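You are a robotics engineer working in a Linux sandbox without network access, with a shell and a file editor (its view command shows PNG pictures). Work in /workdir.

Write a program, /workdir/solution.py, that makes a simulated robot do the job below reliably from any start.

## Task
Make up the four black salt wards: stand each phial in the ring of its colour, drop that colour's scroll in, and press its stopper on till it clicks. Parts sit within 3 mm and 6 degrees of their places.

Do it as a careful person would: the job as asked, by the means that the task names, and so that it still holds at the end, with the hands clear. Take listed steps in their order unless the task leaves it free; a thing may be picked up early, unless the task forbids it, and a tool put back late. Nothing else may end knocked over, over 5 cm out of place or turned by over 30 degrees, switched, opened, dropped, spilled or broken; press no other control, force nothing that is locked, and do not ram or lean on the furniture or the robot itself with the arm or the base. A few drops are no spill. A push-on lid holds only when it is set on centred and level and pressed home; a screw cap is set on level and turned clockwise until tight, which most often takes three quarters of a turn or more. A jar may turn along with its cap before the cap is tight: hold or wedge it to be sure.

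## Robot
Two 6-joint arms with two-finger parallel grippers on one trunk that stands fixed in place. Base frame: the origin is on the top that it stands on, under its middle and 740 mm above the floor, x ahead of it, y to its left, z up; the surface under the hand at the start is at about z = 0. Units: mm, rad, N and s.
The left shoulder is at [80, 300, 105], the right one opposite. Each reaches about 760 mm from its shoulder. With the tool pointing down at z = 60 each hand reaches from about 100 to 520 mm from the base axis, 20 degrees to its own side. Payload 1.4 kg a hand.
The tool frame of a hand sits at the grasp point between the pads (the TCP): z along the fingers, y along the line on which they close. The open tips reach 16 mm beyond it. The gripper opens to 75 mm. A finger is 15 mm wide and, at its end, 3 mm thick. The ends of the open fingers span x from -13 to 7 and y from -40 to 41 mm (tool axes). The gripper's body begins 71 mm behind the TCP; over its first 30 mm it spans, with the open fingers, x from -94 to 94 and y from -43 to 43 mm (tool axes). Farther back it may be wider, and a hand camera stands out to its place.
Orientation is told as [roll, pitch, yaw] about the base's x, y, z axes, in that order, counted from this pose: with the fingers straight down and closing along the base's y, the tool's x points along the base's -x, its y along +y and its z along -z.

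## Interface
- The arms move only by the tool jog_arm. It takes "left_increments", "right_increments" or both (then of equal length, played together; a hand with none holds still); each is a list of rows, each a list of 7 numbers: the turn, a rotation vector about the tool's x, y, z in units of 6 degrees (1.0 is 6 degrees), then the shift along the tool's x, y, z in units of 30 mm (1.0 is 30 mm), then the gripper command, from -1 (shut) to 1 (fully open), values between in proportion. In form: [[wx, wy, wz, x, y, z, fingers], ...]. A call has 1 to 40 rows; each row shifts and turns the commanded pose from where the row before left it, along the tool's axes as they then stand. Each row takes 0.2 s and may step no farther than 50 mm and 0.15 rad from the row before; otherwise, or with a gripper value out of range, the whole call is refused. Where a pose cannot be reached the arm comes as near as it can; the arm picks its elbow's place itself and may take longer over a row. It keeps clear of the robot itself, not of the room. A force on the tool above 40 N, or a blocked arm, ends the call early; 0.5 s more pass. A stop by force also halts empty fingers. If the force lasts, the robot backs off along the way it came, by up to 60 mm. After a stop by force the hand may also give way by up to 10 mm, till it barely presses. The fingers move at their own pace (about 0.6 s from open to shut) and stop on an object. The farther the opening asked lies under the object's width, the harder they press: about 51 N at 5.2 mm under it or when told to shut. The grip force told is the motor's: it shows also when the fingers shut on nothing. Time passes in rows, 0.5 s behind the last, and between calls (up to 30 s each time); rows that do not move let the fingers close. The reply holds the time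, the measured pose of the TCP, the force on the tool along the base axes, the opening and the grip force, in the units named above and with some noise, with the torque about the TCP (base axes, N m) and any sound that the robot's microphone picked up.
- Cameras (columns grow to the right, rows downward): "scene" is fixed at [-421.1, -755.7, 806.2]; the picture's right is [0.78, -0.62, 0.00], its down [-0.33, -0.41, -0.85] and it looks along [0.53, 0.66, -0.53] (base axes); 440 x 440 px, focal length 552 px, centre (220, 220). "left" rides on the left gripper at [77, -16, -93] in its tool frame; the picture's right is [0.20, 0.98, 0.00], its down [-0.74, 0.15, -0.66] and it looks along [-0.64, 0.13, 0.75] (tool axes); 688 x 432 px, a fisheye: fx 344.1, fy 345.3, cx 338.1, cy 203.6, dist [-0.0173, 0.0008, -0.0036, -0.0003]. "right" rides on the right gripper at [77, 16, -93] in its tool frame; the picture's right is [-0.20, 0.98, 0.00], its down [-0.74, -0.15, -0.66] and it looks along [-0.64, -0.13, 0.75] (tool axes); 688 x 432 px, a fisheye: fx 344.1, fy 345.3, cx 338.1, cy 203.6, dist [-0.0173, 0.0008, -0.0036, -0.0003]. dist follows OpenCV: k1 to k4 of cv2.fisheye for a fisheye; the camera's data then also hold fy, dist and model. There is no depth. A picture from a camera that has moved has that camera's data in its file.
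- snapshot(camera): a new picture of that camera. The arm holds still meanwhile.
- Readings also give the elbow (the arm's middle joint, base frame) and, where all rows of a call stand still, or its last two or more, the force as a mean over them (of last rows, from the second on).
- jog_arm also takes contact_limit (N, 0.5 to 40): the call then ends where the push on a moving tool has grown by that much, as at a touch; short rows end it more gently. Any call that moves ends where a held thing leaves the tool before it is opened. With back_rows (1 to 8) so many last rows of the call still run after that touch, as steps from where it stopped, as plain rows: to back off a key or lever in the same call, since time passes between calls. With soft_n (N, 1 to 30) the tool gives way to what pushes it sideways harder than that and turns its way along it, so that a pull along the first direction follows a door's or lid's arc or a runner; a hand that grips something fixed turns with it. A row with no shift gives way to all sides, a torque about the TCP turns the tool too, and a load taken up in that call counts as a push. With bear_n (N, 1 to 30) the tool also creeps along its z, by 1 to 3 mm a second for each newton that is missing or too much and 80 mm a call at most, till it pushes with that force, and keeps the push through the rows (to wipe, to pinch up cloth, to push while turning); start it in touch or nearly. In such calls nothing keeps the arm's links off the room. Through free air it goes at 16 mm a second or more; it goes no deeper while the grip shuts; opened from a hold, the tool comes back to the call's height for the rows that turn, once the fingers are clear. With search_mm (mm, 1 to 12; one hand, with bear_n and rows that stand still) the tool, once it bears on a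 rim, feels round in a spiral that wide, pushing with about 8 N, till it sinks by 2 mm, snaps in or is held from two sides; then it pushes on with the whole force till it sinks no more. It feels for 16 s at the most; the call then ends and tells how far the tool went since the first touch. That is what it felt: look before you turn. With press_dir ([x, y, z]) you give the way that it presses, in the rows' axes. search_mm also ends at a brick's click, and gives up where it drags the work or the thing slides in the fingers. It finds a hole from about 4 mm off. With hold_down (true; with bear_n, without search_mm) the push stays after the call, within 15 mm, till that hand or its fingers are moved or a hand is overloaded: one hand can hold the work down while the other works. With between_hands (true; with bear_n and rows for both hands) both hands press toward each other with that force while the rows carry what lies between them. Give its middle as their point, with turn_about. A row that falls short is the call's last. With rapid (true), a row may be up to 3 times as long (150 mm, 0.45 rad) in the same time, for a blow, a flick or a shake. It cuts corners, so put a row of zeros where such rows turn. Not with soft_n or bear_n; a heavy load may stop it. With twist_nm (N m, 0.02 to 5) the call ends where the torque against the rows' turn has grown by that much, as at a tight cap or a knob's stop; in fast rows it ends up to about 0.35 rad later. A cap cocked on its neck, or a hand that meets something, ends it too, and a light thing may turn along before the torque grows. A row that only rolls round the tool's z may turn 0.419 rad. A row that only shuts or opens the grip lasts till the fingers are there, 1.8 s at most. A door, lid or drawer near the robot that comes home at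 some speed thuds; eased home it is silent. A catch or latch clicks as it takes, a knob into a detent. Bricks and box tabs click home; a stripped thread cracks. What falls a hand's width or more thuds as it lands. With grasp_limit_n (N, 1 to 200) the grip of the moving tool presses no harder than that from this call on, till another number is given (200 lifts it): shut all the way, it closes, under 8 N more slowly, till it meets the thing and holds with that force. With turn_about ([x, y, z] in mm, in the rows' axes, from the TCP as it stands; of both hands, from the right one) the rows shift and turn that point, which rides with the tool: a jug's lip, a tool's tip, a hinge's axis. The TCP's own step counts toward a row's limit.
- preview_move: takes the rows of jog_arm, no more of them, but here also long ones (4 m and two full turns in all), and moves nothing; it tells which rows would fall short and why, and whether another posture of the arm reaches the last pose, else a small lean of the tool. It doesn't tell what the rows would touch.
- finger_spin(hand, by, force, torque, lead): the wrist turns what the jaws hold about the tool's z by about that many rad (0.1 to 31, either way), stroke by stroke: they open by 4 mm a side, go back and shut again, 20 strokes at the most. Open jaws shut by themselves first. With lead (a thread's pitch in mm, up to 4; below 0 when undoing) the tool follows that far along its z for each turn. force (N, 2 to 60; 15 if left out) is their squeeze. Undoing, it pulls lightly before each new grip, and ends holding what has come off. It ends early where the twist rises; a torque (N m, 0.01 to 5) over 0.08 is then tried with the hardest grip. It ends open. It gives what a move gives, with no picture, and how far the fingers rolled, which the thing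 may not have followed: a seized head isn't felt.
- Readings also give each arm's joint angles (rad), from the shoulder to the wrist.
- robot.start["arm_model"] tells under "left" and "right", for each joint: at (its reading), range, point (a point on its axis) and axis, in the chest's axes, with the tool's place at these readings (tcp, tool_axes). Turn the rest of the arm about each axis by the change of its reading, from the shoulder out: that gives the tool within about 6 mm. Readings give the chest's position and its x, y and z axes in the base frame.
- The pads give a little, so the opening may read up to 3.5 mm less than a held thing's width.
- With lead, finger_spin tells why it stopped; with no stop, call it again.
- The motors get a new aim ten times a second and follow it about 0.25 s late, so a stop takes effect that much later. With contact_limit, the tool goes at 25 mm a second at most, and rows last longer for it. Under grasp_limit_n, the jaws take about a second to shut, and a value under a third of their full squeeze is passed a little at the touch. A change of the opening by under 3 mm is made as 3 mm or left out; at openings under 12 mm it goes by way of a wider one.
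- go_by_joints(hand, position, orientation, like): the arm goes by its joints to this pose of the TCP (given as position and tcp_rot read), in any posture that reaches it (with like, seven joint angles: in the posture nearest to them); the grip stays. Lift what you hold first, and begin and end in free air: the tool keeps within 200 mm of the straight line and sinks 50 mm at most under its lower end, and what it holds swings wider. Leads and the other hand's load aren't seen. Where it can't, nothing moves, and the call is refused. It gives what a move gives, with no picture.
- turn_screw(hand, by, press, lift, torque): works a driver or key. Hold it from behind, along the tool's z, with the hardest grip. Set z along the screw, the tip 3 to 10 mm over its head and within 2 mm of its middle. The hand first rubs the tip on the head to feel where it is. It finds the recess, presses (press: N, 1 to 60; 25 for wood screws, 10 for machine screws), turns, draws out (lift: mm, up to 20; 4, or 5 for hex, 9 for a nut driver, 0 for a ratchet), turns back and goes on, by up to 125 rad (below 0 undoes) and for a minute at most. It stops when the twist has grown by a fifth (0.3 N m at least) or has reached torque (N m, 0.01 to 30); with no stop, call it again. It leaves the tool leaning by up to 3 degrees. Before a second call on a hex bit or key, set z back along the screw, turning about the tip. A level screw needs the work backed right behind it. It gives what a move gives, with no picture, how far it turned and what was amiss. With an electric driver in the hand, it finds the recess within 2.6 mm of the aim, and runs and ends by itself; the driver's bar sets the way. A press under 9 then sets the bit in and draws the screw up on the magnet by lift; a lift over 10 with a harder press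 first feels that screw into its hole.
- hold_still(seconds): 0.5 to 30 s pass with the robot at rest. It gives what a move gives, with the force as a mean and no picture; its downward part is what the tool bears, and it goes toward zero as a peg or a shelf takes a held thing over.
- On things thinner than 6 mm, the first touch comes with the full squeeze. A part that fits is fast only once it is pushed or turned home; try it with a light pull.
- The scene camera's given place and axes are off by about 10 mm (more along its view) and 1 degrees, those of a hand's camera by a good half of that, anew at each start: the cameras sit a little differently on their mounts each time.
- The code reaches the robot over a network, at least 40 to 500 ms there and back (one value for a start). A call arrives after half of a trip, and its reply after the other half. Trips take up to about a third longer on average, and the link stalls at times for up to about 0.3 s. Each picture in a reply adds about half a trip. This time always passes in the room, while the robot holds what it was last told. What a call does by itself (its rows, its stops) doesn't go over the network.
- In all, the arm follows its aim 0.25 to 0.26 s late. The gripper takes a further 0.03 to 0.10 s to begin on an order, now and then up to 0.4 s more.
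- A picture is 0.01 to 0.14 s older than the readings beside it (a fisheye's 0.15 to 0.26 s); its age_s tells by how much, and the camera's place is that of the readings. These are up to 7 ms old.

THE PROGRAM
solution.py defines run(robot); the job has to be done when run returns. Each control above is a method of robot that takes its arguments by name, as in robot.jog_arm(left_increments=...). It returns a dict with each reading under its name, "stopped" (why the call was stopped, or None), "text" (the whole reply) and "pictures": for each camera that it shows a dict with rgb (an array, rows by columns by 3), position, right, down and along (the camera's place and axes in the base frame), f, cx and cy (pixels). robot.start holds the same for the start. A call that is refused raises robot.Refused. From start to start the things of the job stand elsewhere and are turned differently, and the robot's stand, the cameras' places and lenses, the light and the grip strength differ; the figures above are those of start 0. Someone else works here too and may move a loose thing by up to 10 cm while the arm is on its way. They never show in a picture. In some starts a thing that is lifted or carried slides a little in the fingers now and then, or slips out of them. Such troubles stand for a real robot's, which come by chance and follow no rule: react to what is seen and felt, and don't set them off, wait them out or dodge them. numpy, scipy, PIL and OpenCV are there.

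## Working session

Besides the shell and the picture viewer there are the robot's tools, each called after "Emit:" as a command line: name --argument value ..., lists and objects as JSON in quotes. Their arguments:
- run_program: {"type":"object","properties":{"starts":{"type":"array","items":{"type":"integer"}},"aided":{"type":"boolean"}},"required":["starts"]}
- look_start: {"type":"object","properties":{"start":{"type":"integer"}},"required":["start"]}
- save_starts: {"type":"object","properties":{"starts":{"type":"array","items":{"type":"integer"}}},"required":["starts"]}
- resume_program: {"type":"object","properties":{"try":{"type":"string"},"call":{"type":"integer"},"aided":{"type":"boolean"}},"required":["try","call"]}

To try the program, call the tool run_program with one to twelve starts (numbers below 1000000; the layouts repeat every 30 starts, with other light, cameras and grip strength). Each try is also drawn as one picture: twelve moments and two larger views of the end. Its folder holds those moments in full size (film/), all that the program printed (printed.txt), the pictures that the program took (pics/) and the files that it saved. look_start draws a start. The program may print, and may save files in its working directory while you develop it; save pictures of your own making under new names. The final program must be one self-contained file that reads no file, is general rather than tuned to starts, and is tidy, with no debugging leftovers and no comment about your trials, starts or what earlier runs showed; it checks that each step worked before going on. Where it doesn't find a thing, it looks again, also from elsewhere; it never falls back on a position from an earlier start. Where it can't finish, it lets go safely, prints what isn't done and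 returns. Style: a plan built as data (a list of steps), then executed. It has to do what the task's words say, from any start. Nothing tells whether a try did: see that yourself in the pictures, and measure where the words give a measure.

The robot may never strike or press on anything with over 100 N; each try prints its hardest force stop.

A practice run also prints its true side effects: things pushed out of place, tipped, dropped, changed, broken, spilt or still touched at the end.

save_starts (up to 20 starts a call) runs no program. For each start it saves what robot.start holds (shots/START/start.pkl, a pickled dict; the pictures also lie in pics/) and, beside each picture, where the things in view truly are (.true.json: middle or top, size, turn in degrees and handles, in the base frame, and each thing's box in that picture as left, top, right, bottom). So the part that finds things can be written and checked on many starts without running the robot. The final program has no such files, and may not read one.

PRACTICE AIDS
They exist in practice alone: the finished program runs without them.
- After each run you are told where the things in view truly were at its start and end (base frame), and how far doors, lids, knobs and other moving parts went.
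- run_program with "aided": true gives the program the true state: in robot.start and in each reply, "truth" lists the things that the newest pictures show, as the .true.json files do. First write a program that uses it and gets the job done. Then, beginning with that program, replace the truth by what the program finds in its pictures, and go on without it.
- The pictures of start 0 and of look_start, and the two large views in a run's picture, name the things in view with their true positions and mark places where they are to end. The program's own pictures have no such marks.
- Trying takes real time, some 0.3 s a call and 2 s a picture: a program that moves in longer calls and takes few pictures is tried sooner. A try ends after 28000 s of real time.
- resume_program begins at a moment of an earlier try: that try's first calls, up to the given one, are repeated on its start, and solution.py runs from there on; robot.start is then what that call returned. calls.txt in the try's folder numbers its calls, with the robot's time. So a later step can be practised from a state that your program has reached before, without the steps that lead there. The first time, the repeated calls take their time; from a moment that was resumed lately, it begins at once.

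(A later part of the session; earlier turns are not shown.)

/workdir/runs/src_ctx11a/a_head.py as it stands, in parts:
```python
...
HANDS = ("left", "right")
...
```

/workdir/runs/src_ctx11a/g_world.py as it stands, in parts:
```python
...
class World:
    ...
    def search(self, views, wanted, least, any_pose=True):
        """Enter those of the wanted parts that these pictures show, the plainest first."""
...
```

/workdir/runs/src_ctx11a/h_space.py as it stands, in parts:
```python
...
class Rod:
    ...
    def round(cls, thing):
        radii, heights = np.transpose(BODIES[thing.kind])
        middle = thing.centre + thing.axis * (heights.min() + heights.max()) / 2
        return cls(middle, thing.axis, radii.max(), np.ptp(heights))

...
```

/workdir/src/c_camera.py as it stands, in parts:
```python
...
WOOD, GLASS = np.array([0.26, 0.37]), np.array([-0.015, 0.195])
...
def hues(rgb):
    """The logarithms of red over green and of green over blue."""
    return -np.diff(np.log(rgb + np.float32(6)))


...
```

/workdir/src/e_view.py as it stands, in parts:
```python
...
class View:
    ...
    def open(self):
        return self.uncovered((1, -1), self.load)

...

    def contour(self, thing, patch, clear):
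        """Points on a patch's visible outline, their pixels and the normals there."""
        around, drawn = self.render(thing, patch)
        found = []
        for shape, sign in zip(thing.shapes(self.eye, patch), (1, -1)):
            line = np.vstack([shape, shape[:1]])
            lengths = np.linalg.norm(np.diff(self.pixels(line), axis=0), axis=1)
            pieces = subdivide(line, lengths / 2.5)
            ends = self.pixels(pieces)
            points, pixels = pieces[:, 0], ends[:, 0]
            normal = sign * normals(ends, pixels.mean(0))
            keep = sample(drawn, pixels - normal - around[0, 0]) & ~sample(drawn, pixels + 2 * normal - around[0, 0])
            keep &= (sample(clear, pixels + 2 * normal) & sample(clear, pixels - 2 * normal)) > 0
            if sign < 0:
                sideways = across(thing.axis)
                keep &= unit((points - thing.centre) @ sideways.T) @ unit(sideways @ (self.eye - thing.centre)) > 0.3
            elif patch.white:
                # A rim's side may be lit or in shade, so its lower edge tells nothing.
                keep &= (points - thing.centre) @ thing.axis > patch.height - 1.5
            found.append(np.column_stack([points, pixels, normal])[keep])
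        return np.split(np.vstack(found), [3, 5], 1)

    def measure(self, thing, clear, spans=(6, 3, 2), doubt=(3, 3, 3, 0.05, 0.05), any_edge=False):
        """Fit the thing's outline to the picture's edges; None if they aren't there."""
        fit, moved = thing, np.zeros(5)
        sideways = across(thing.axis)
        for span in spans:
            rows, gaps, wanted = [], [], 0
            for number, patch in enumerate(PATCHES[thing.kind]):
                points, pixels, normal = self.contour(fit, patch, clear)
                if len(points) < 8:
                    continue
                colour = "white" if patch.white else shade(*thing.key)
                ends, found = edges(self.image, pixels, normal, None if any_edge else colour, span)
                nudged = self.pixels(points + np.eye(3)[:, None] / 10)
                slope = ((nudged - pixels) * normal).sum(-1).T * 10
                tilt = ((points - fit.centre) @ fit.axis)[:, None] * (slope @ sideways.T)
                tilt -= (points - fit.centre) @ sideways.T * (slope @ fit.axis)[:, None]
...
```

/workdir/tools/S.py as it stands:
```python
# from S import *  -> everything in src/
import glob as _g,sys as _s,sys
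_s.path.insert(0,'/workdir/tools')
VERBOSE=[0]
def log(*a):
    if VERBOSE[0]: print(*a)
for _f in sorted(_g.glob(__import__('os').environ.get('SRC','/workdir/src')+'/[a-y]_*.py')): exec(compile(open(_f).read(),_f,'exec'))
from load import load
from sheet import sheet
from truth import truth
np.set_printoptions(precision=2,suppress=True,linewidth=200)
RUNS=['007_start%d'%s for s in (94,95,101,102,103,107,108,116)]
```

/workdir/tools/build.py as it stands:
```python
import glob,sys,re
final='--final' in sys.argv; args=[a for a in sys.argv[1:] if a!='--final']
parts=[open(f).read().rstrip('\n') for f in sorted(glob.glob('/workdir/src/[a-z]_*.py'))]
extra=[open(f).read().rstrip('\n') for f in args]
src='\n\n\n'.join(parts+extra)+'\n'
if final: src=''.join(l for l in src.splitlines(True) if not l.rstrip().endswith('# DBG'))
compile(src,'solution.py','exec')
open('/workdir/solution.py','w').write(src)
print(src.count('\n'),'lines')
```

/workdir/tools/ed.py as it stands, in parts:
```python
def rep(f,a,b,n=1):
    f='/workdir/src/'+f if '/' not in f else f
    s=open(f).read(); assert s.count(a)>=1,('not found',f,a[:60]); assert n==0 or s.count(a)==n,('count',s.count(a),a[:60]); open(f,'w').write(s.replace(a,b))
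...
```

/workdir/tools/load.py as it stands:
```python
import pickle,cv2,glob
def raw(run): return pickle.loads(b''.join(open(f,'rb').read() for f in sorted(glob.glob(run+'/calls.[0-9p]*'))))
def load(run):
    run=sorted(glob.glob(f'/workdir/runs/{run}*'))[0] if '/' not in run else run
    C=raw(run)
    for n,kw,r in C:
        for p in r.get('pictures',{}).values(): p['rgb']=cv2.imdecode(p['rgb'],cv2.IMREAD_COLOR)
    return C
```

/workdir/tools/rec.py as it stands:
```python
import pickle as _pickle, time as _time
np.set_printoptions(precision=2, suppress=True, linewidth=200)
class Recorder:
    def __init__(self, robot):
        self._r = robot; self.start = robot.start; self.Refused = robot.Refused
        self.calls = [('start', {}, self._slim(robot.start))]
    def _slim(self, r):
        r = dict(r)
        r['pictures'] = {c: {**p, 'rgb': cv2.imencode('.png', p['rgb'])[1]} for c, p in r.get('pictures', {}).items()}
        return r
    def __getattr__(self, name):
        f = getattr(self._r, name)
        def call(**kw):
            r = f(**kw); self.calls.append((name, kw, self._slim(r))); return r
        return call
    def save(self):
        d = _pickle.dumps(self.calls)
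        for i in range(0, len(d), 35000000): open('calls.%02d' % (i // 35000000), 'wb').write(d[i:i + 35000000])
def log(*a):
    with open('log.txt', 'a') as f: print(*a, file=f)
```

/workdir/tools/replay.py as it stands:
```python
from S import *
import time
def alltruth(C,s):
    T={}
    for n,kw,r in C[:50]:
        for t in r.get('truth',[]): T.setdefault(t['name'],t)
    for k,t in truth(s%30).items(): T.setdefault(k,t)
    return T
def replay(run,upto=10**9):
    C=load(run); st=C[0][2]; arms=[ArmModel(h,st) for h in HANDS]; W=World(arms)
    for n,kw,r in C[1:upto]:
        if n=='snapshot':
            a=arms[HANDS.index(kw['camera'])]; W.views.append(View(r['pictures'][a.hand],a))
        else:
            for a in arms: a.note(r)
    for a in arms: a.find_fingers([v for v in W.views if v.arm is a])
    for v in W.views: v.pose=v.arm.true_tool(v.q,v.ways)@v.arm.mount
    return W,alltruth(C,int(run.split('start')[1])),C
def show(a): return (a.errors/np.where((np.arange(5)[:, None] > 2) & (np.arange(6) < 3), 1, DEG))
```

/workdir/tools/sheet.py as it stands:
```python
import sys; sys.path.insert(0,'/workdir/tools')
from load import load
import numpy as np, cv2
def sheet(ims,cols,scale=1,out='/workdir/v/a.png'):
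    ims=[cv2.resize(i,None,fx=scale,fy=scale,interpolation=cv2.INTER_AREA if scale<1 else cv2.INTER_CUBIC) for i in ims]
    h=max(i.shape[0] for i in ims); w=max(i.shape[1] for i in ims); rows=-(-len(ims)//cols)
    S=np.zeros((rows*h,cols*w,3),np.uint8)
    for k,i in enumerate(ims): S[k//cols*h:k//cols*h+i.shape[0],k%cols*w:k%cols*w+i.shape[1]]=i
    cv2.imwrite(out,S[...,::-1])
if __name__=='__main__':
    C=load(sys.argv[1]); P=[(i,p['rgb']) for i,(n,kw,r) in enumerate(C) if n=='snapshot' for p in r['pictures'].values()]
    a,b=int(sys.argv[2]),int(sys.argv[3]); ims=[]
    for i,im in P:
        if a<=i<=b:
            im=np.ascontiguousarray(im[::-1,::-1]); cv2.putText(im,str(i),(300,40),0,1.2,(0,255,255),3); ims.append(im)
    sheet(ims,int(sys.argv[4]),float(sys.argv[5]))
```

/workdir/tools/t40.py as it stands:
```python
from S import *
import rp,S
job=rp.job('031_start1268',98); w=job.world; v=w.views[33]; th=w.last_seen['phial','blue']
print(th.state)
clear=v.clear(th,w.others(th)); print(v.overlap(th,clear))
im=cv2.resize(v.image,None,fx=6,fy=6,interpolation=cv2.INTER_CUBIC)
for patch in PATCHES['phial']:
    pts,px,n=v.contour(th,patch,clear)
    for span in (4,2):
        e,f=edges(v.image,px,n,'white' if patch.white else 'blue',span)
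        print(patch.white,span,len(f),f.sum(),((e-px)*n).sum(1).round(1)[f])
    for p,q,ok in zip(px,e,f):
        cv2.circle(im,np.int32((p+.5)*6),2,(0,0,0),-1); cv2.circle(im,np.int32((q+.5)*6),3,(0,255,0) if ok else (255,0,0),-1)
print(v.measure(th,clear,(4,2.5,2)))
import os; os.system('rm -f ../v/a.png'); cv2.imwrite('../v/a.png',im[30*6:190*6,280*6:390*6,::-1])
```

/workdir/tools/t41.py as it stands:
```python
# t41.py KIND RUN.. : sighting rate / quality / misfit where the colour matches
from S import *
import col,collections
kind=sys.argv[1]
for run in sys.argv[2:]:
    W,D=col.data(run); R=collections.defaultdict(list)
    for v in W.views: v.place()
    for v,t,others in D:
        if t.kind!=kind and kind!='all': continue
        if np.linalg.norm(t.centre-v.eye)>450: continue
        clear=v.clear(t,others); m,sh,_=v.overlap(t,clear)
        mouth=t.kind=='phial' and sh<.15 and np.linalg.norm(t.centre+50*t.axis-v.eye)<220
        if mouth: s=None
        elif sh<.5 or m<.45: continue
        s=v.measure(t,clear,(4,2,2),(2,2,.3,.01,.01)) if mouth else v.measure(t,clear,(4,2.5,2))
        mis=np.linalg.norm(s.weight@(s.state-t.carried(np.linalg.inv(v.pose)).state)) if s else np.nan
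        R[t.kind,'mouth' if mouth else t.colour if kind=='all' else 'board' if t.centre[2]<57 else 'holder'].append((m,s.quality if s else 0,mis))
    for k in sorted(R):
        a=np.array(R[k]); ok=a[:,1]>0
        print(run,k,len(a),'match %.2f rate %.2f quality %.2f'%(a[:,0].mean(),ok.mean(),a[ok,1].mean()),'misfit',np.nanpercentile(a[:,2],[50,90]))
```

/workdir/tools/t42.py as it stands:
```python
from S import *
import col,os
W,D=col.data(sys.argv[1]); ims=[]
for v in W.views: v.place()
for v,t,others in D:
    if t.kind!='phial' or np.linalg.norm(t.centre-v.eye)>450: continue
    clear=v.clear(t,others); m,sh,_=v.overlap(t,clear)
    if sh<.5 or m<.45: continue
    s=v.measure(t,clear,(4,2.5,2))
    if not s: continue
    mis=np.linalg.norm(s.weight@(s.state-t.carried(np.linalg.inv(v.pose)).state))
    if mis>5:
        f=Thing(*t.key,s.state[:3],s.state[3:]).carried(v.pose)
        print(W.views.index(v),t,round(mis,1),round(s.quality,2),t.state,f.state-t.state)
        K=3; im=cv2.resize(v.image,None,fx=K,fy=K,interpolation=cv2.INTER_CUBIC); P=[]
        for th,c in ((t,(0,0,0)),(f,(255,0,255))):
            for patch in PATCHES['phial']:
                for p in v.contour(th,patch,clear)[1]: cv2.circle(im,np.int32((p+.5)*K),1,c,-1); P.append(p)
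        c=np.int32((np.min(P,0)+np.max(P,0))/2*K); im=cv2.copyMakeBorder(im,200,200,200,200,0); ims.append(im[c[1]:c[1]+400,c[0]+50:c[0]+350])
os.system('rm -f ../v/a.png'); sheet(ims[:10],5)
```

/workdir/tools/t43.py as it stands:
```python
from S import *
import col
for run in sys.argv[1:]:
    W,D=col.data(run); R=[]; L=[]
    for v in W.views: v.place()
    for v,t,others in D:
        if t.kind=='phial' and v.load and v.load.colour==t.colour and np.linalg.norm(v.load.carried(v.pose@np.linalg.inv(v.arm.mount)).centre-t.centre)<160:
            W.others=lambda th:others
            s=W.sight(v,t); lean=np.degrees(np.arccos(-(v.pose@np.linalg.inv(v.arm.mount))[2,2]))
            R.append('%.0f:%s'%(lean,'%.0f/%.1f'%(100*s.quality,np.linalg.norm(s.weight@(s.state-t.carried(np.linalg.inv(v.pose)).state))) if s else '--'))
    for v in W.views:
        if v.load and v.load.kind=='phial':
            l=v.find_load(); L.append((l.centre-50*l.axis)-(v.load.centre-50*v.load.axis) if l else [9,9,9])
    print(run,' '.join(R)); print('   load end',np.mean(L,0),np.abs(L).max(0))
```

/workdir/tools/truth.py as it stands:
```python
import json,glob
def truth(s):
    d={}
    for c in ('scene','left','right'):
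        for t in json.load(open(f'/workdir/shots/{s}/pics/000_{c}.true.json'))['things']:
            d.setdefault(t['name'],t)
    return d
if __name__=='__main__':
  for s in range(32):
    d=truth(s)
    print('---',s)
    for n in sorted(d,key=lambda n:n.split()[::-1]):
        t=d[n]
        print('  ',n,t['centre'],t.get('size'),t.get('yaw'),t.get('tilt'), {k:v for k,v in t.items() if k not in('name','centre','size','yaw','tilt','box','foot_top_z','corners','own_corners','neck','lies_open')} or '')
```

```bash
cd /workdir/tools && python3 - <<'E'
from ed import *
rep('e_view.py','''            elif patch.white:
                # A rim's side may be lit or in shade, so its lower edge tells nothing.
                keep &= (points - thing.centre) @ thing.axis > patch.height - 1.5
''','''            elif patch.white and not any_edge:
                # A rim's side is white only where it is lit, so its lower edge is left out.
                keep &= (points - thing.centre) @ thing.axis > patch.height - 1.5
''',1)
rep('e_view.py','def contour(self, thing, patch, clear):','def contour(self, thing, patch, clear, any_edge):',1)
rep('e_view.py','self.contour(fit, patch, clear)','self.contour(fit, patch, clear, any_edge)',1)
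E
sed -i 's/v.contour(th,patch,clear)/v.contour(th,patch,clear,False)/' t42.py t40.py
export OMP_NUM_THREADS=1; R="029_start1020 026_start137 026_start144 026_start47 024_start131 031_start1578"; (SRC=/workdir/runs/src_ctx11a python3 t43.py $R; SRC=/workdir/runs/src_ctx11a python3 t41.py phial $R ) > ../v/b.txt 2>&1 & (python3 t43.py $R; python3 t41.py phial $R) > ../v/a.txt 2>&1; wait; cat ../v/b.txt; echo NEW; cat ../v/a.txt
```

```text
029_start1020 20:78/0.5 19:91/1.3 35:100/1.0 35:97/1.4 21:85/0.6 20:80/1.1 30:100/0.6 29:90/1.9 32:100/0.7 32:94/2.6 71:-- 71:-- 72:-- 72:-- 20:61/0.6 20:-- 27:90/1.3 27:98/0.6
   load end [ 0.01  0.01 -0.02] [0.17 0.06 0.26]
026_start137 20:86/0.7 20:93/0.9 65:-- 65:-- 65:92/0.7 65:68/0.8 19:86/0.7 20:89/0.5 20:86/0.7 20:95/0.9 20:86/1.0 20:85/1.3 50:-- 51:-- 10:65/1.0 50:96/1.2 50:81/1.9 50:82/1.5 50:89/1.3 19:83/1.8 20:87/1.7 20:82/2.5 20:84/0.9 19:92/1.1
   load end [-0.02 -0.   -0.02] [0.11 0.09 0.15]
026_start144 20:77/1.1 20:86/0.6 20:93/1.0 20:88/0.7 20:92/1.0 20:85/0.5 25:95/0.9 24:94/0.9 31:95/1.2 31:96/0.9 20:81/1.0 19:96/1.0 76:-- 77:-- 10:67/0.9 76:-- 76:-- 77:-- 27:97/0.5 27:92/0.6
   load end [-0.02 -0.01 -0.01] [0.13 0.1  0.09]
026_start47 20:71/0.7 20:90/1.6 65:-- 65:-- 65:79/0.4 65:62/0.5 20:76/1.3 20:90/2.4 20:84/1.1 19:88/1.4 20:80/1.4 20:93/1.3 50:-- 51:-- 10:-- 50:86/1.1 51:88/1.1 20:78/1.7 20:88/0.8 65:60/1.3 66:--
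   load end [-0.03 -0.   -0.  ] [0.11 0.07 0.29]
024_start131 20:79/1.5 20:86/0.8 21:97/1.1 21:87/0.7 26:81/1.1 25:85/1.1 30:84/1.6 30:87/1.6 19:-- 10:78/2.4 20:-- 20:47/4.3 41:-- 40:63/1.3 21:83/3.0 20:86/0.9 37:73/1.0 37:66/1.4 37:56/3.3
   load end [ 0.02 -0.02 -0.02] [0.24 0.05 0.15]
031_start1578 20:78/2.2 20:56/1.0 20:99/1.2 21:100/1.2 26:100/0.6 26:94/0.7 65:67/1.4 65:58/1.6 21:87/1.2 21:91/0.9 50:94/1.0 46:91/2.3 19:100/2.2 20:85/1.6 80:57/2.8 80:66/1.3
   load end [-0.02 -0.01 -0.02] [0.05 0.07 0.09]
029_start1020 ('phial', 'board') 27 match 0.87 rate 1.00 quality 0.96 misfit [0.61 1.01]
029_start1020 ('phial', 'holder') 70 match 0.77 rate 0.96 quality 0.79 misfit [1.68 2.87]
029_start1020 ('phial', 'mouth') 97 match 0.06 rate 0.24 quality 0.92 misfit [0.77 1.4 ]
026_start137 ('phial', 'board') 32 match 0.84 rate 1.00 quality 0.87 misfit [0.95 1.4 ]
026_start137 ('phial', 'holder') 75 match 0.71 rate 0.93 quality 0.78 misfit [1.13 2.03]
026_start137 ('phial', 'mouth') 118 match 0.04 rate 0.31 quality 0.81 misfit [0.88 1.6 ]
026_start144 ('phial', 'board') 28 match 0.87 rate 1.00 quality 0.94 misfit [0.67 1.29]
026_start144 ('phial', 'holder') 85 match 0.74 rate 0.94 quality 0.77 misfit [1.04 1.82]
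026_start144 ('phial', 'mouth') 90 match 0.04 rate 0.21 quality 0.88 misfit [0.91 1.13]
026_start47 ('phial', 'board') 35 match 0.83 rate 1.00 quality 0.79 misfit [1.11 1.87]
026_start47 ('phial', 'holder') 61 match 0.75 rate 0.90 quality 0.78 misfit [1.27 2.37]
026_start47 ('phial', 'mouth') 110 match 0.02 rate 0.25 quality 0.81 misfit [0.84 1.3 ]
024_start131 ('phial', 'board') 27 match 0.87 rate 1.00 quality 0.89 misfit [1.   1.97]
024_start131 ('phial', 'holder') 66 match 0.72 rate 0.95 quality 0.73 misfit [1.34 2.56]
024_start131 ('phial', 'mouth') 97 match 0.05 rate 0.16 quality 0.79 misfit [1.06 1.58]
031_start1578 ('phial', 'board') 28 match 0.85 rate 1.00 quality 0.93 misfit [0.68 1.33]
031_start1578 ('phial', 'holder') 56 match 0.83 rate 0.91 quality 0.75 misfit [1.24 2.92]
031_start1578 ('phial', 'mouth') 85 match 0.07 rate 0.31 quality 0.84 misfit [1.19 1.85]
NEW
029_start1020 20:86/0.3 19:98/1.5 35:100/1.1 35:96/1.3 21:80/0.5 20:77/0.8 30:100/0.6 29:86/2.1 32:100/0.7 32:93/2.6 71:95/2.6 71:53/1.4 72:-- 72:58/1.5 20:55/0.8 20:-- 27:97/1.0 27:97/0.9
   load end [ 0.01  0.01 -0.02] [0.17 0.06 0.26]
026_start137 20:85/0.7 20:87/1.6 65:-- 65:-- 65:97/1.0 65:80/1.8 19:85/0.7 20:85/0.7 20:88/0.7 20:93/1.2 20:85/1.2 20:85/1.2 50:-- 51:-- 10:71/0.7 50:94/0.9 50:85/2.0 50:76/1.5 50:86/1.7 19:85/1.8 20:84/1.5 20:91/2.9 20:85/0.9 19:90/1.2
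   load end [-0.02 -0.   -0.02] [0.11 0.09 0.15]
026_start144 20:94/1.1 20:91/0.9 20:92/1.4 20:85/0.8 20:89/0.8 20:81/1.0 25:100/0.9 24:95/0.5 31:100/1.1 31:96/0.9 20:79/0.9 19:90/0.8 76:-- 77:-- 10:67/0.9 76:-- 76:-- 77:-- 27:100/0.6 27:90/0.6
   load end [-0.02 -0.01 -0.01] [0.13 0.1  0.09]
026_start47 20:76/0.4 20:92/1.2 65:-- 65:-- 65:97/0.7 65:81/1.4 20:80/0.5 20:87/2.0 20:95/1.2 19:90/1.2 20:82/1.4 20:91/1.1 50:-- 51:-- 10:46/10.1 50:95/1.8 51:90/1.0 20:77/1.3 20:88/1.0 65:80/2.8 66:--
   load end [-0.03 -0.   -0.  ] [0.11 0.07 0.29]
024_start131 20:88/0.8 20:90/1.2 21:100/1.3 21:87/0.9 26:86/1.1 25:89/1.1 30:100/1.3 30:100/1.6 19:-- 10:82/1.8 20:-- 20:47/4.3 41:67/1.8 40:65/1.2 21:93/2.3 20:89/1.2 37:69/0.9 37:80/1.3 37:68/3.3
   load end [ 0.02 -0.02 -0.02] [0.24 0.05 0.15]
031_start1578 20:91/2.5 20:90/0.5 20:98/1.3 21:100/1.2 26:100/0.9 26:91/0.6 65:70/0.6 65:58/1.6 21:86/1.1 21:88/0.9 50:97/0.9 46:94/2.6 19:100/2.3 20:77/1.3 80:83/2.1 80:91/1.7
   load end [-0.02 -0.01 -0.02] [0.05 0.07 0.09]
029_start1020 ('phial', 'board') 27 match 0.87 rate 1.00 quality 0.96 misfit [0.6  0.97]
029_start1020 ('phial', 'holder') 70 match 0.77 rate 0.97 quality 0.82 misfit [1.55 2.58]
029_start1020 ('phial', 'mouth') 97 match 0.06 rate 0.28 quality 0.92 misfit [0.93 1.51]
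026_start137 ('phial', 'board') 32 match 0.84 rate 1.00 quality 0.90 misfit [0.86 1.39]
026_start137 ('phial', 'holder') 75 match 0.71 rate 0.93 quality 0.78 misfit [1.19 2.03]
026_start137 ('phial', 'mouth') 118 match 0.04 rate 0.31 quality 0.85 misfit [0.96 1.93]
026_start144 ('phial', 'board') 28 match 0.87 rate 1.00 quality 0.94 misfit [0.74 1.28]
026_start144 ('phial', 'holder') 85 match 0.74 rate 0.95 quality 0.79 misfit [1.05 1.93]
026_start144 ('phial', 'mouth') 90 match 0.04 rate 0.21 quality 0.93 misfit [0.87 1.07]
026_start47 ('phial', 'board') 35 match 0.83 rate 1.00 quality 0.88 misfit [1.27 1.61]
026_start47 ('phial', 'holder') 61 match 0.75 rate 0.93 quality 0.79 misfit [1.21 2.29]
026_start47 ('phial', 'mouth') 110 match 0.02 rate 0.32 quality 0.84 misfit [1.14 1.9 ]
024_start131 ('phial', 'board') 27 match 0.87 rate 1.00 quality 0.94 misfit [0.95 1.55]
024_start131 ('phial', 'holder') 66 match 0.72 rate 0.97 quality 0.78 misfit [1.27 2.3 ]
024_start131 ('phial', 'mouth') 97 match 0.05 rate 0.16 quality 0.91 misfit [1.26 1.7 ]
031_start1578 ('phial', 'board') 28 match 0.85 rate 1.00 quality 0.93 misfit [0.81 1.49]
031_start1578 ('phial', 'holder') 56 match 0.83 rate 1.00 quality 0.80 misfit [1.31 2.73]
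031_start1578 ('phial', 'mouth') 85 match 0.07 rate 0.34 quality 0.88 misfit [1.19 2.06]
```

```bash
cd /workdir/tools; export OMP_NUM_THREADS=1 OPENBLAS_NUM_THREADS=1; time (ls ../runs | grep "^031_\|^026_\|^024_" | xargs -P2 -n1 python3 t12.py 2>&1 | cut -c1-140)
```

```text
< truncated: earlier output is in /tmp/bash_jobs.1000/5ec137233b48/stdout >
misfit [1.37 2.89 6.  ] gauge [-1.65 -0.35  0.24]
   green stopper 0.81 [ 1.3 -0.9  0.2] n 6 tilt 70 64
024_start128 61.6s 127 misfit [ 1.77  3.37 13.74] gauge [-2.11  0.22 -0.47]
024_start125 74.0s 119 misfit [1.34 2.73 5.18] gauge [-2.03  2.24  0.16]
   green stopper 0.7 [ 0.1 -0.2  0.2] n 6 tilt 133 131
024_start131 65.5s 118 misfit [1.26 2.93 6.19] gauge [-1.07  0.42  0.36]
024_start132 66.7s 116 misfit [1.72 3.53 6.99] gauge [-2.18 -0.06  0.19]
   green scroll 0.63 [ 0.1 -1.1 -0.2] n 7 tilt 1 0
   red stopper 0.69 [ 0.3 -2.7  0.3] n 5 tilt 62 63
Traceback (most recent call last):
  File "/workdir/tools/t12.py", line 16, in <module>
    W,T,C=replay(run,10**9 if run[:3]=='007' else 50); t=t0=t1=time.time(); W.take_stock(); S=W.sightings; keys=set(itertools.product(BODIES
          ~~~~~~^^^^^^^^^^^^^^^^^^^^^^^^^^^^^^^^^^^^^
  File "/workdir/tools/replay.py", line 10, in replay
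    C=load(run); st=C[0][2]; arms=[ArmModel(h,st) for h in HANDS]; W=World(arms)
  File "/workdir/tools/load.py", line 5, in load
    C=raw(run)
  File "/workdir/tools/load.py", line 2, in raw
    def raw(run): return pickle.loads(b''.join(open(f,'rb').read() for f in sorted(glob.glob(run+'/calls.[0-9p]*'))))
                         ~~~~~~~~~~~~^^^^^^^^^^^^^^^^^^^^^^^^^^^^^^^^^^^^^^^^^^^^^^^^^^^^^^^^^^^^^^^^^^^^^^^^^^^^^^^^
EOFError: Ran out of input
Traceback (most recent call last):
  File "/workdir/tools/t12.py", line 16, in <module>
    W,T,C=replay(run,10**9 if run[:3]=='007' else 50); t=t0=t1=time.time(); W.take_stock(); S=W.sightings; keys=set(itertools.product(BODIES
          ~~~~~~^^^^^^^^^^^^^^^^^^^^^^^^^^^^^^^^^^^^^
  File "/workdir/tools/replay.py", line 10, in replay
    C=load(run); st=C[0][2]; arms=[ArmModel(h,st) for h in HANDS]; W=World(arms)
  File "/workdir/tools/load.py", line 5, in load
    C=raw(run)
  File "/workdir/tools/load.py", line 2, in raw
    def raw(run): return pickle.loads(b''.join(open(f,'rb').read() for f in sorted(glob.glob(run+'/calls.[0-9p]*'))))
                         ~~~~~~~~~~~~^^^^^^^^^^^^^^^^^^^^^^^^^^^^^^^^^^^^^^^^^^^^^^^^^^^^^^^^^^^^^^^^^^^^^^^^^^^^^^^^
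EOFError: Ran out of input
024_start133 63.6s 111 misfit [1.24 3.72 8.99] gauge [-1.36 -0.69  0.24]
   green stopper 0.67 [-0.5  0.5 -0.7] n 5 tilt 180 180
024_start138 67.1s 117 misfit [1.64 2.96 7.14] gauge [-2.36  1.22 -0.62]
Traceback (most recent call last):
  File "/workdir/tools/t12.py", line 16, in <module>
    W,T,C=replay(run,10**9 if run[:3]=='007' else 50); t=t0=t1=time.time(); W.take_stock(); S=W.sightings; keys=set(itertools.product(BODIES
          ~~~~~~^^^^^^^^^^^^^^^^^^^^^^^^^^^^^^^^^^^^^
  File "/workdir/tools/replay.py", line 10, in replay
    C=load(run); st=C[0][2]; arms=[ArmModel(h,st) for h in HANDS]; W=World(arms)
  File "/workdir/tools/load.py", line 5, in load
    C=raw(run)
  File "/workdir/tools/load.py", line 2, in raw
    def raw(run): return pickle.loads(b''.join(open(f,'rb').read() for f in sorted(glob.glob(run+'/calls.[0-9p]*'))))
                         ~~~~~~~~~~~~^^^^^^^^^^^^^^^^^^^^^^^^^^^^^^^^^^^^^^^^^^^^^^^^^^^^^^^^^^^^^^^^^^^^^^^^^^^^^^^^
EOFError: Ran out of input
024_start139 62.0s 122 misfit [1.56 2.89 5.91] gauge [-0.69  2.55 -0.57]
   yellow phial 0.83 [ 0.1  6.1 -0.2] n 5 tilt 0 0
026_start132 65.8s 117 misfit [1.57 3.44 8.39] gauge [-2.58  0.33  0.13]
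   green scroll 0.67 [ 0.1 -1.  -0.1] n 8 tilt 0 0
   red stopper 0.7 [ 0.3 -2.9  0.4] n 5 tilt 62 63
026_start134 68.5s 117 misfit [ 1.78  3.32 13.54] gauge [-1.77 -0.02 -0.37]
026_start137 63.5s 112 misfit [ 1.72  3.44 11.38] gauge [-1.13  1.28 -0.32]
   green scroll 0.65 [ 0.2 -1.8 -0.1] n 5 tilt 90 90
026_start144 58.8s 109 misfit [1.33 3.12 6.68] gauge [-1.34  0.82  0.13]
026_start34 70.7s 119 misfit [ 1.33  3.41 14.9 ] gauge [-1.14  0.87  0.35]
   yellow scroll 0.69 [ 1.  -1.1 -0.2] n 8 tilt 0 0
026_start35 72.7s 121 misfit [1.45 3.1  7.4 ] gauge [-1.98  2.36  0.24]
   green stopper 0.69 [ 0.5 -0.3  0.2] n 6 tilt 132 131
026_start43 65.2s 109 misfit [
Still running in the background as job /tmp/bash_jobs.1000/5ec137233b48 (pid 8768).
```

```bash
head -8 /tmp/bash_jobs.1000/5ec137233b48/stdout; echo ...; sed -n '/026_start43/,$p' /tmp/bash_jobs.1000/5ec137233b48/stdout; grep -c MISSING /tmp/bash_jobs.1000/5ec137233b48/stdout; cd /workdir && python3 tools/build.py tools/rec.py && cp solution.py runs/sol032.py
```

```text
024_start121 71.8s 113 misfit [1.54 3.15 6.9 ] gauge [-2.15  2.14 -0.36]
024_start120 73.8s 120 misfit [1.37 2.89 6.  ] gauge [-1.65 -0.35  0.24]
   green stopper 0.81 [ 1.3 -0.9  0.2] n 6 tilt 70 64
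024_start128 61.6s 127 misfit [ 1.77  3.37 13.74] gauge [-2.11  0.22 -0.47]
024_start125 74.0s 119 misfit [1.34 2.73 5.18] gauge [-2.03  2.24  0.16]
   green stopper 0.7 [ 0.1 -0.2  0.2] n 6 tilt 133 131
024_start131 65.5s 118 misfit [1.26 2.93 6.19] gauge [-1.07  0.42  0.36]
024_start132 66.7s 116 misfit [1.72 3.53 6.99] gauge [-2.18 -0.06  0.19]
...
026_start43 65.2s 109 misfit [1.47 3.65 5.37] gauge [-1.21  0.    0.42]
   green stopper 0.68 [-0.2  0.3 -0.8] n 5 tilt 179 180
026_start47 65.9s 108 misfit [1.76 3.79 8.98] gauge [-0.94  1.74 -1.09]
   green scroll 0.64 [ 0.5 -2.4 -0.3] n 5 tilt 90 90
031_start1268 66.3s 120 misfit [ 1.51  3.92 51.84] gauge [-1.29 -0.78 -0.04]
   yellow ring 0 [0. 0. 0.] n 7 tilt 1 None
031_start1330 59.4s 115 misfit [1.39 3.51 9.48] gauge [-1.82  0.36  0.03]
031_start1516 66.4s 113 misfit [ 1.49  3.13 17.85] gauge [-1.68  0.98 -1.15]
031_start1547 64.5s 110 misfit [ 1.76  3.48 14.77] gauge [-1.45  1.35 -0.13]
   green scroll 0.69 [ 0.1 -3.9 -0.3] n 4 tilt 90 90
031_start1578 76.7s 110 misfit [1.69 3.12 8.45] gauge [-2.21  2.26 -0.59]
   blue phial 0.82 [-0.5  6.1  0.2] n 6 tilt 0 0
   green phial 0.82 [ 0.1  6.1 -0.1] n 4 tilt 0 0
   yellow phial 0.87 [-0.5  6.5  0. ] n 4 tilt 0 0
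031_start1609 63.7s 126 misfit [ 1.45  2.83 10.72] gauge [-0.81  1.95 -0.89]
031_start1640 60.8s 116 misfit [1.29 2.75 5.33] gauge [-1.19  0.35 -0.19]
031_start1671 62.5s 121 misfit [1.57 3.47 6.44] gauge [-1.7   0.82 -1.13]
   yellow scroll 0.66 [ 0.  -1.   0.1] n 7 tilt 0 0
0
2214 lines
```

Emit:
save_starts --starts '[2000,2001,2002,2003,2004,2005,2006,2007,2008,2009,2010,2011,2012,2013,2014,2015,2016,2017,2018,2019]'

```text
shots/2000: start.pkl, pics/000_scene.true.json, pics/000_right.true.json, pics/000_left.true.json
shots/2001: start.pkl, pics/000_scene.true.json, pics/000_right.true.json, pics/000_left.true.json
shots/2002: start.pkl, pics/000_scene.true.json, pics/000_right.true.json, pics/000_left.true.json
shots/2003: start.pkl, pics/000_scene.true.json, pics/000_right.true.json, pics/000_left.true.json
shots/2004: start.pkl, pics/000_scene.true.json, pics/000_right.true.json, pics/000_left.true.json
shots/2005: start.pkl, pics/000_scene.true.json, pics/000_right.true.json, pics/000_left.true.json
shots/2006: start.pkl, pics/000_scene.true.json, pics/000_right.true.json, pics/000_left.true.json
shots/2007: start.pkl, pics/000_scene.true.json, pics/000_right.true.json, pics/000_left.true.json
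shots/2008: start.pkl, pics/000_scene.true.json, pics/000_right.true.json, pics/000_left.true.json
shots/2009: start.pkl, pics/000_scene.true.json, pics/000_right.true.json, pics/000_left.true.json
shots/2010: start.pkl, pics/000_scene.true.json, pics/000_right.true.json, pics/000_left.true.json
shots/2011: start.pkl, pics/000_scene.true.json, pics/000_right.true.json, pics/000_left.true.json
shots/2012: start.pkl, pics/000_scene.true.json, pics/000_right.true.json, pics/000_left.true.json
shots/2013: start.pkl, pics/000_scene.true.json, pics/000_right.true.json, pics/000_left.true.json
shots/2014: start.pkl, pics/000_scene.true.json, pics/000_right.true.json, pics/000_left.true.json
shots/2015: start.pkl, pics/000_scene.true.json, pics/000_right.true.json, pics/000_left.true.json
shots/2016: start.pkl, pics/000_scene.true.json, pics/000_right.true.json, pics/000_left.true.json
shots/2017: start.pkl, pics/000_scene.true.json, pics/000_right.true.json, pics/000_left.true.json
shots/2018: start.pkl, pics/000_scene.true.json, pics/000_right.true.json, pics/000_left.true.json
shots/2019: start.pkl, pics/000_scene.true.json, pics/000_right.true.json, pics/000_left.true.json
```

Emit:
save_starts --starts '[2020,2021,2022,2023,2024,2025,2026,2027,2028,2029,2030,2031,2032,2033,2034,2035,2036,2037,2038,2039]'

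```text
shots/2020: start.pkl, pics/000_scene.true.json, pics/000_right.true.json, pics/000_left.true.json
shots/2021: start.pkl, pics/000_scene.true.json, pics/000_right.true.json, pics/000_left.true.json
shots/2022: start.pkl, pics/000_scene.true.json, pics/000_right.true.json, pics/000_left.true.json
shots/2023: start.pkl, pics/000_scene.true.json, pics/000_right.true.json, pics/000_left.true.json
shots/2024: start.pkl, pics/000_scene.true.json, pics/000_right.true.json, pics/000_left.true.json
shots/2025: start.pkl, pics/000_scene.true.json, pics/000_right.true.json, pics/000_left.true.json
shots/2026: start.pkl, pics/000_scene.true.json, pics/000_right.true.json, pics/000_left.true.json
shots/2027: start.pkl, pics/000_scene.true.json, pics/000_right.true.json, pics/000_left.true.json
shots/2028: start.pkl, pics/000_scene.true.json, pics/000_right.true.json, pics/000_left.true.json
shots/2029: start.pkl, pics/000_scene.true.json, pics/000_right.true.json, pics/000_left.true.json
shots/2030: start.pkl, pics/000_scene.true.json, pics/000_right.true.json, pics/000_left.true.json
shots/2031: start.pkl, pics/000_scene.true.json, pics/000_right.true.json, pics/000_left.true.json
shots/2032: start.pkl, pics/000_scene.true.json, pics/000_right.true.json, pics/000_left.true.json
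shots/2033: start.pkl, pics/000_scene.true.json, pics/000_right.true.json, pics/000_left.true.json
shots/2034: start.pkl, pics/000_scene.true.json, pics/000_right.true.json, pics/000_left.true.json
shots/2035: start.pkl, pics/000_scene.true.json, pics/000_right.true.json, pics/000_left.true.json
shots/2036: start.pkl, pics/000_scene.true.json, pics/000_right.true.json, pics/000_left.true.json
shots/2037: start.pkl, pics/000_scene.true.json, pics/000_right.true.json, pics/000_left.true.json
shots/2038: start.pkl, pics/000_scene.true.json, pics/000_right.true.json, pics/000_left.true.json
shots/2039: start.pkl, pics/000_scene.true.json, pics/000_right.true.json, pics/000_left.true.json
```

Emit:
save_starts --starts '[2040,2041,2042,2043,2044,2045,2046,2047,2048,2049,2050,2051,2052,2053,2054,2055,2056,2057,2058,2059]'

```text
shots/2040: start.pkl, pics/000_scene.true.json, pics/000_right.true.json, pics/000_left.true.json
shots/2041: start.pkl, pics/000_scene.true.json, pics/000_right.true.json, pics/000_left.true.json
shots/2042: start.pkl, pics/000_scene.true.json, pics/000_right.true.json, pics/000_left.true.json
shots/2043: start.pkl, pics/000_scene.true.json, pics/000_right.true.json, pics/000_left.true.json
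shots/2044: start.pkl, pics/000_scene.true.json, pics/000_right.true.json, pics/000_left.true.json
shots/2045: start.pkl, pics/000_scene.true.json, pics/000_right.true.json, pics/000_left.true.json
shots/2046: start.pkl, pics/000_scene.true.json, pics/000_right.true.json, pics/000_left.true.json
shots/2047: start.pkl, pics/000_scene.true.json, pics/000_right.true.json, pics/000_left.true.json
shots/2048: start.pkl, pics/000_scene.true.json, pics/000_right.true.json, pics/000_left.true.json
shots/2049: start.pkl, pics/000_scene.true.json, pics/000_right.true.json, pics/000_left.true.json
shots/2050: start.pkl, pics/000_scene.true.json, pics/000_right.true.json, pics/000_left.true.json
shots/2051: start.pkl, pics/000_scene.true.json, pics/000_right.true.json, pics/000_left.true.json
shots/2052: start.pkl, pics/000_scene.true.json, pics/000_right.true.json, pics/000_left.true.json
shots/2053: start.pkl, pics/000_scene.true.json, pics/000_right.true.json, pics/000_left.true.json
shots/2054: start.pkl, pics/000_scene.true.json, pics/000_right.true.json, pics/000_left.true.json
shots/2055: start.pkl, pics/000_scene.true.json, pics/000_right.true.json, pics/000_left.true.json
shots/2056: start.pkl, pics/000_scene.true.json, pics/000_right.true.json, pics/000_left.true.json
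shots/2057: start.pkl, pics/000_scene.true.json, pics/000_right.true.json, pics/000_left.true.json
shots/2058: start.pkl, pics/000_scene.true.json, pics/000_right.true.json, pics/000_left.true.json
shots/2059: start.pkl, pics/000_scene.true.json, pics/000_right.true.json, pics/000_left.true.json
```

Emit:
save_starts --starts '[2060,2061,2062,2063,2064,2065,2066,2067,2068,2069,2070,2071,2072,2073,2074,2075,2076,2077,2078,2079]'

```text
shots/2060: start.pkl, pics/000_scene.true.json, pics/000_right.true.json, pics/000_left.true.json
shots/2061: start.pkl, pics/000_scene.true.json, pics/000_right.true.json, pics/000_left.true.json
shots/2062: start.pkl, pics/000_scene.true.json, pics/000_right.true.json, pics/000_left.true.json
shots/2063: start.pkl, pics/000_scene.true.json, pics/000_right.true.json, pics/000_left.true.json
shots/2064: start.pkl, pics/000_scene.true.json, pics/000_right.true.json, pics/000_left.true.json
shots/2065: start.pkl, pics/000_scene.true.json, pics/000_right.true.json, pics/000_left.true.json
shots/2066: start.pkl, pics/000_scene.true.json, pics/000_right.true.json, pics/000_left.true.json
shots/2067: start.pkl, pics/000_scene.true.json, pics/000_right.true.json, pics/000_left.true.json
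shots/2068: start.pkl, pics/000_scene.true.json, pics/000_right.true.json, pics/000_left.true.json
shots/2069: start.pkl, pics/000_scene.true.json, pics/000_right.true.json, pics/000_left.true.json
shots/2070: start.pkl, pics/000_scene.true.json, pics/000_right.true.json, pics/000_left.true.json
shots/2071: start.pkl, pics/000_scene.true.json, pics/000_right.true.json, pics/000_left.true.json
shots/2072: start.pkl, pics/000_scene.true.json, pics/000_right.true.json, pics/000_left.true.json
shots/2073: start.pkl, pics/000_scene.true.json, pics/000_right.true.json, pics/000_left.true.json
shots/2074: start.pkl, pics/000_scene.true.json, pics/000_right.true.json, pics/000_left.true.json
shots/2075: start.pkl, pics/000_scene.true.json, pics/000_right.true.json, pics/000_left.true.json
shots/2076: start.pkl, pics/000_scene.true.json, pics/000_right.true.json, pics/000_left.true.json
shots/2077: start.pkl, pics/000_scene.true.json, pics/000_right.true.json, pics/000_left.true.json
shots/2078: start.pkl, pics/000_scene.true.json, pics/000_right.true.json, pics/000_left.true.json
shots/2079: start.pkl, pics/000_scene.true.json, pics/000_right.true.json, pics/000_left.true.json
```

Emit:
save_starts --starts '[2080,2081,2082,2083,2084,2085,2086,2087,2088,2089,2090,2091,2092,2093,2094,2095,2096,2097,2098,2099]'

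```text
shots/2080: start.pkl, pics/000_scene.true.json, pics/000_right.true.json, pics/000_left.true.json
shots/2081: start.pkl, pics/000_scene.true.json, pics/000_right.true.json, pics/000_left.true.json
shots/2082: start.pkl, pics/000_scene.true.json, pics/000_right.true.json, pics/000_left.true.json
shots/2083: start.pkl, pics/000_scene.true.json, pics/000_right.true.json, pics/000_left.true.json
shots/2084: start.pkl, pics/000_scene.true.json, pics/000_right.true.json, pics/000_left.true.json
shots/2085: start.pkl, pics/000_scene.true.json, pics/000_right.true.json, pics/000_left.true.json
shots/2086: start.pkl, pics/000_scene.true.json, pics/000_right.true.json, pics/000_left.true.json
shots/2087: start.pkl, pics/000_scene.true.json, pics/000_right.true.json, pics/000_left.true.json
shots/2088: start.pkl, pics/000_scene.true.json, pics/000_right.true.json, pics/000_left.true.json
shots/2089: start.pkl, pics/000_scene.true.json, pics/000_right.true.json, pics/000_left.true.json
shots/2090: start.pkl, pics/000_scene.true.json, pics/000_right.true.json, pics/000_left.true.json
shots/2091: start.pkl, pics/000_scene.true.json, pics/000_right.true.json, pics/000_left.true.json
shots/2092: start.pkl, pics/000_scene.true.json, pics/000_right.true.json, pics/000_left.true.json
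shots/2093: start.pkl, pics/000_scene.true.json, pics/000_right.true.json, pics/000_left.true.json
shots/2094: start.pkl, pics/000_scene.true.json, pics/000_right.true.json, pics/000_left.true.json
shots/2095: start.pkl, pics/000_scene.true.json, pics/000_right.true.json, pics/000_left.true.json
shots/2096: start.pkl, pics/000_scene.true.json, pics/000_right.true.json, pics/000_left.true.json
shots/2097: start.pkl, pics/000_scene.true.json, pics/000_right.true.json, pics/000_left.true.json
shots/2098: start.pkl, pics/000_scene.true.json, pics/000_right.true.json, pics/000_left.true.json
shots/2099: start.pkl, pics/000_scene.true.json, pics/000_right.true.json, pics/000_left.true.json
```

Emit:
save_starts --starts '[2100,2101,2102,2103,2104,2105,2106,2107,2108,2109,2110,2111,2112,2113,2114,2115,2116,2117,2118,2119]'

```text
shots/2100: start.pkl, pics/000_scene.true.json, pics/000_right.true.json, pics/000_left.true.json
shots/2101: start.pkl, pics/000_scene.true.json, pics/000_right.true.json, pics/000_left.true.json
shots/2102: start.pkl, pics/000_scene.true.json, pics/000_right.true.json, pics/000_left.true.json
shots/2103: start.pkl, pics/000_scene.true.json, pics/000_right.true.json, pics/000_left.true.json
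shots/2104: start.pkl, pics/000_scene.true.json, pics/000_right.true.json, pics/000_left.true.json
shots/2105: start.pkl, pics/000_scene.true.json, pics/000_right.true.json, pics/000_left.true.json
shots/2106: start.pkl, pics/000_scene.true.json, pics/000_right.true.json, pics/000_left.true.json
shots/2107: start.pkl, pics/000_scene.true.json, pics/000_right.true.json, pics/000_left.true.json
shots/2108: start.pkl, pics/000_scene.true.json, pics/000_right.true.json, pics/000_left.true.json
shots/2109: start.pkl, pics/000_scene.true.json, pics/000_right.true.json, pics/000_left.true.json
shots/2110: start.pkl, pics/000_scene.true.json, pics/000_right.true.json, pics/000_left.true.json
shots/2111: start.pkl, pics/000_scene.true.json, pics/000_right.true.json, pics/000_left.true.json
shots/2112: start.pkl, pics/000_scene.true.json, pics/000_right.true.json, pics/000_left.true.json
shots/2113: start.pkl, pics/000_scene.true.json, pics/000_right.true.json, pics/000_left.true.json
shots/2114: start.pkl, pics/000_scene.true.json, pics/000_right.true.json, pics/000_left.true.json
shots/2115: start.pkl, pics/000_scene.true.json, pics/000_right.true.json, pics/000_left.true.json
shots/2116: start.pkl, pics/000_scene.true.json, pics/000_right.true.json, pics/000_left.true.json
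shots/2117: start.pkl, pics/000_scene.true.json, pics/000_right.true.json, pics/000_left.true.json
shots/2118: start.pkl, pics/000_scene.true.json, pics/000_right.true.json, pics/000_left.true.json
shots/2119: start.pkl, pics/000_scene.true.json, pics/000_right.true.json, pics/000_left.true.json
```

```bash
cd /workdir/tools; cat > ext.py <<'E'
from S import *
import glob,os,pickle
F={}
for d in glob.glob('/workdir/shots/2???')+glob.glob('/workdir/runs/0[23]?_start*'):
    n=int(re.search(r'(\d+)$',d)[1])
    for h in HANDS:
        f=f'{d}/pics/000_{h}.png'
        if not os.path.exists(f): continue
        im=cv2.imread(f)[...,::-1]; c=im[40:400,80:600]; g=np.float32(c[...,1]); b=cv2.GaussianBlur(c,(0,0),2)
        px=b.reshape(-1,3); px=px[(px.max(1)>100)&(px.max(1)<235)]; hs=hues(px)-WOOD; hs=hs[abs(hs).max(1)<.28]
        gs=cv2.GaussianBlur(g,(0,0),2); noise=np.median(abs(g-cv2.GaussianBlur(g,(0,0),1.5))[gs<70])
        gr=lambda x:np.hypot(*np.gradient(x)); e=gr(gs)>12; sharp=np.percentile(gr(g)[e],90)/np.percentile(gr(gs)[e],90)
        F[n,h[0]]=[np.mean((c/255.)**2.2),(c.min(-1)>235).mean(),*np.median(hs,0),noise,sharp,np.percentile(gs,10),np.percentile(gs,90)/np.percentile(gs[gs>70],15)]
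K=list(F); A=np.array([F[k] for k in K]); ran=np.array([k[0]<2000 for k in K]); pickle.dump(F,open('../v/ext.pkl','wb'))
for j,name in enumerate('mean clipped red yellow noise sharp dark contrast'.split()):
    o=np.argsort(A[:,j]); s=lambda i:'%d%s:%.2f'%(*K[i],A[i,j])
    print(name,'ran %.2f..%.2f'%(A[ran,j].min(),A[ran,j].max()),'|',*map(s,o[:5]),'...',*map(s,o[-6:]))
print(np.round(F[1268,'l'],2),ran.sum())
E
python3 ext.py
```

```text
mean ran 0.15..0.43 | 2022l:0.12 2076l:0.14 60r:0.15 2117l:0.16 2013r:0.16 ... 1113r:0.42 51r:0.42 1237l:0.43 2043l:0.44 2065l:0.45 2002l:0.61
clipped ran 0.00..0.09 | 60l:0.00 2090r:0.00 2114l:0.00 2027r:0.00 2102l:0.00 ... 1237l:0.07 2043l:0.08 2001r:0.08 2065l:0.09 51r:0.09 2002l:0.16
red ran -0.12..0.11 | 1237l:-0.12 2035l:-0.11 2072l:-0.10 51r:-0.10 2002l:-0.10 ... 2095r:0.09 128r:0.09 2007r:0.09 1671l:0.11 2078r:0.11 2057l:0.18
yellow ran -0.08..0.13 | 2002l:-0.22 2001r:-0.14 2006l:-0.10 51r:-0.08 1423r:-0.07 ... 1113r:0.11 2078r:0.11 2005r:0.12 137l:0.13 2007r:0.13 2057l:0.13
noise ran 0.53..1.85 | 52l:0.53 2089r:0.55 1051r:0.55 2054l:0.55 2094r:0.56 ... 2014l:1.85 1454r:1.85 2091r:1.88 2096r:1.96 2113l:1.99 2002l:3.42
sharp ran 1.63..2.71 | 134r:1.63 1485r:1.66 1268l:1.73 2022r:1.74 2036l:1.75 ... 2034l:2.57 2027r:2.59 21r:2.62 1547r:2.64 125r:2.71 2057r:2.75
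dark ran 33.09..67.46 | 2047r:27.70 2022l:28.38 2112r:32.22 2052l:32.93 19r:33.09 ... 2065l:65.48 125r:66.05 1113r:67.29 24r:67.46 2058l:72.27 2002l:95.58
contrast ran 1.47..2.39 | 2119r:1.41 2089r:1.41 49r:1.47 139r:1.47 2059r:1.49 ... 1671l:2.32 2110r:2.33 1206l:2.34 2091l:2.34 137l:2.39 2002l:2.49
[ 0.31  0.04 -0.05 -0.01  1.13  1.73 40.49  1.95] 134
```

```bash
cd /workdir/tools && rm -f ../v/a.png && python3 - <<'E'
from sheet import *
L="2002l 2065l 2043l 2001r 2022l 2076l 2057l 2047r 2058l 2007r 2078r 2113l".split(); ims=[]
for k in L:
    im=np.ascontiguousarray(cv2.imread(f"/workdir/shots/{k[:-1]}/pics/000_{'left' if k[-1]=='l' else 'right'}.png")[::-1,::-1,::-1]); cv2.putText(im,k,(280,40),0,1.2,(0,255,255),3); ims.append(im)
sheet(ims,4,.5)
E
```

```text
(no output)
```

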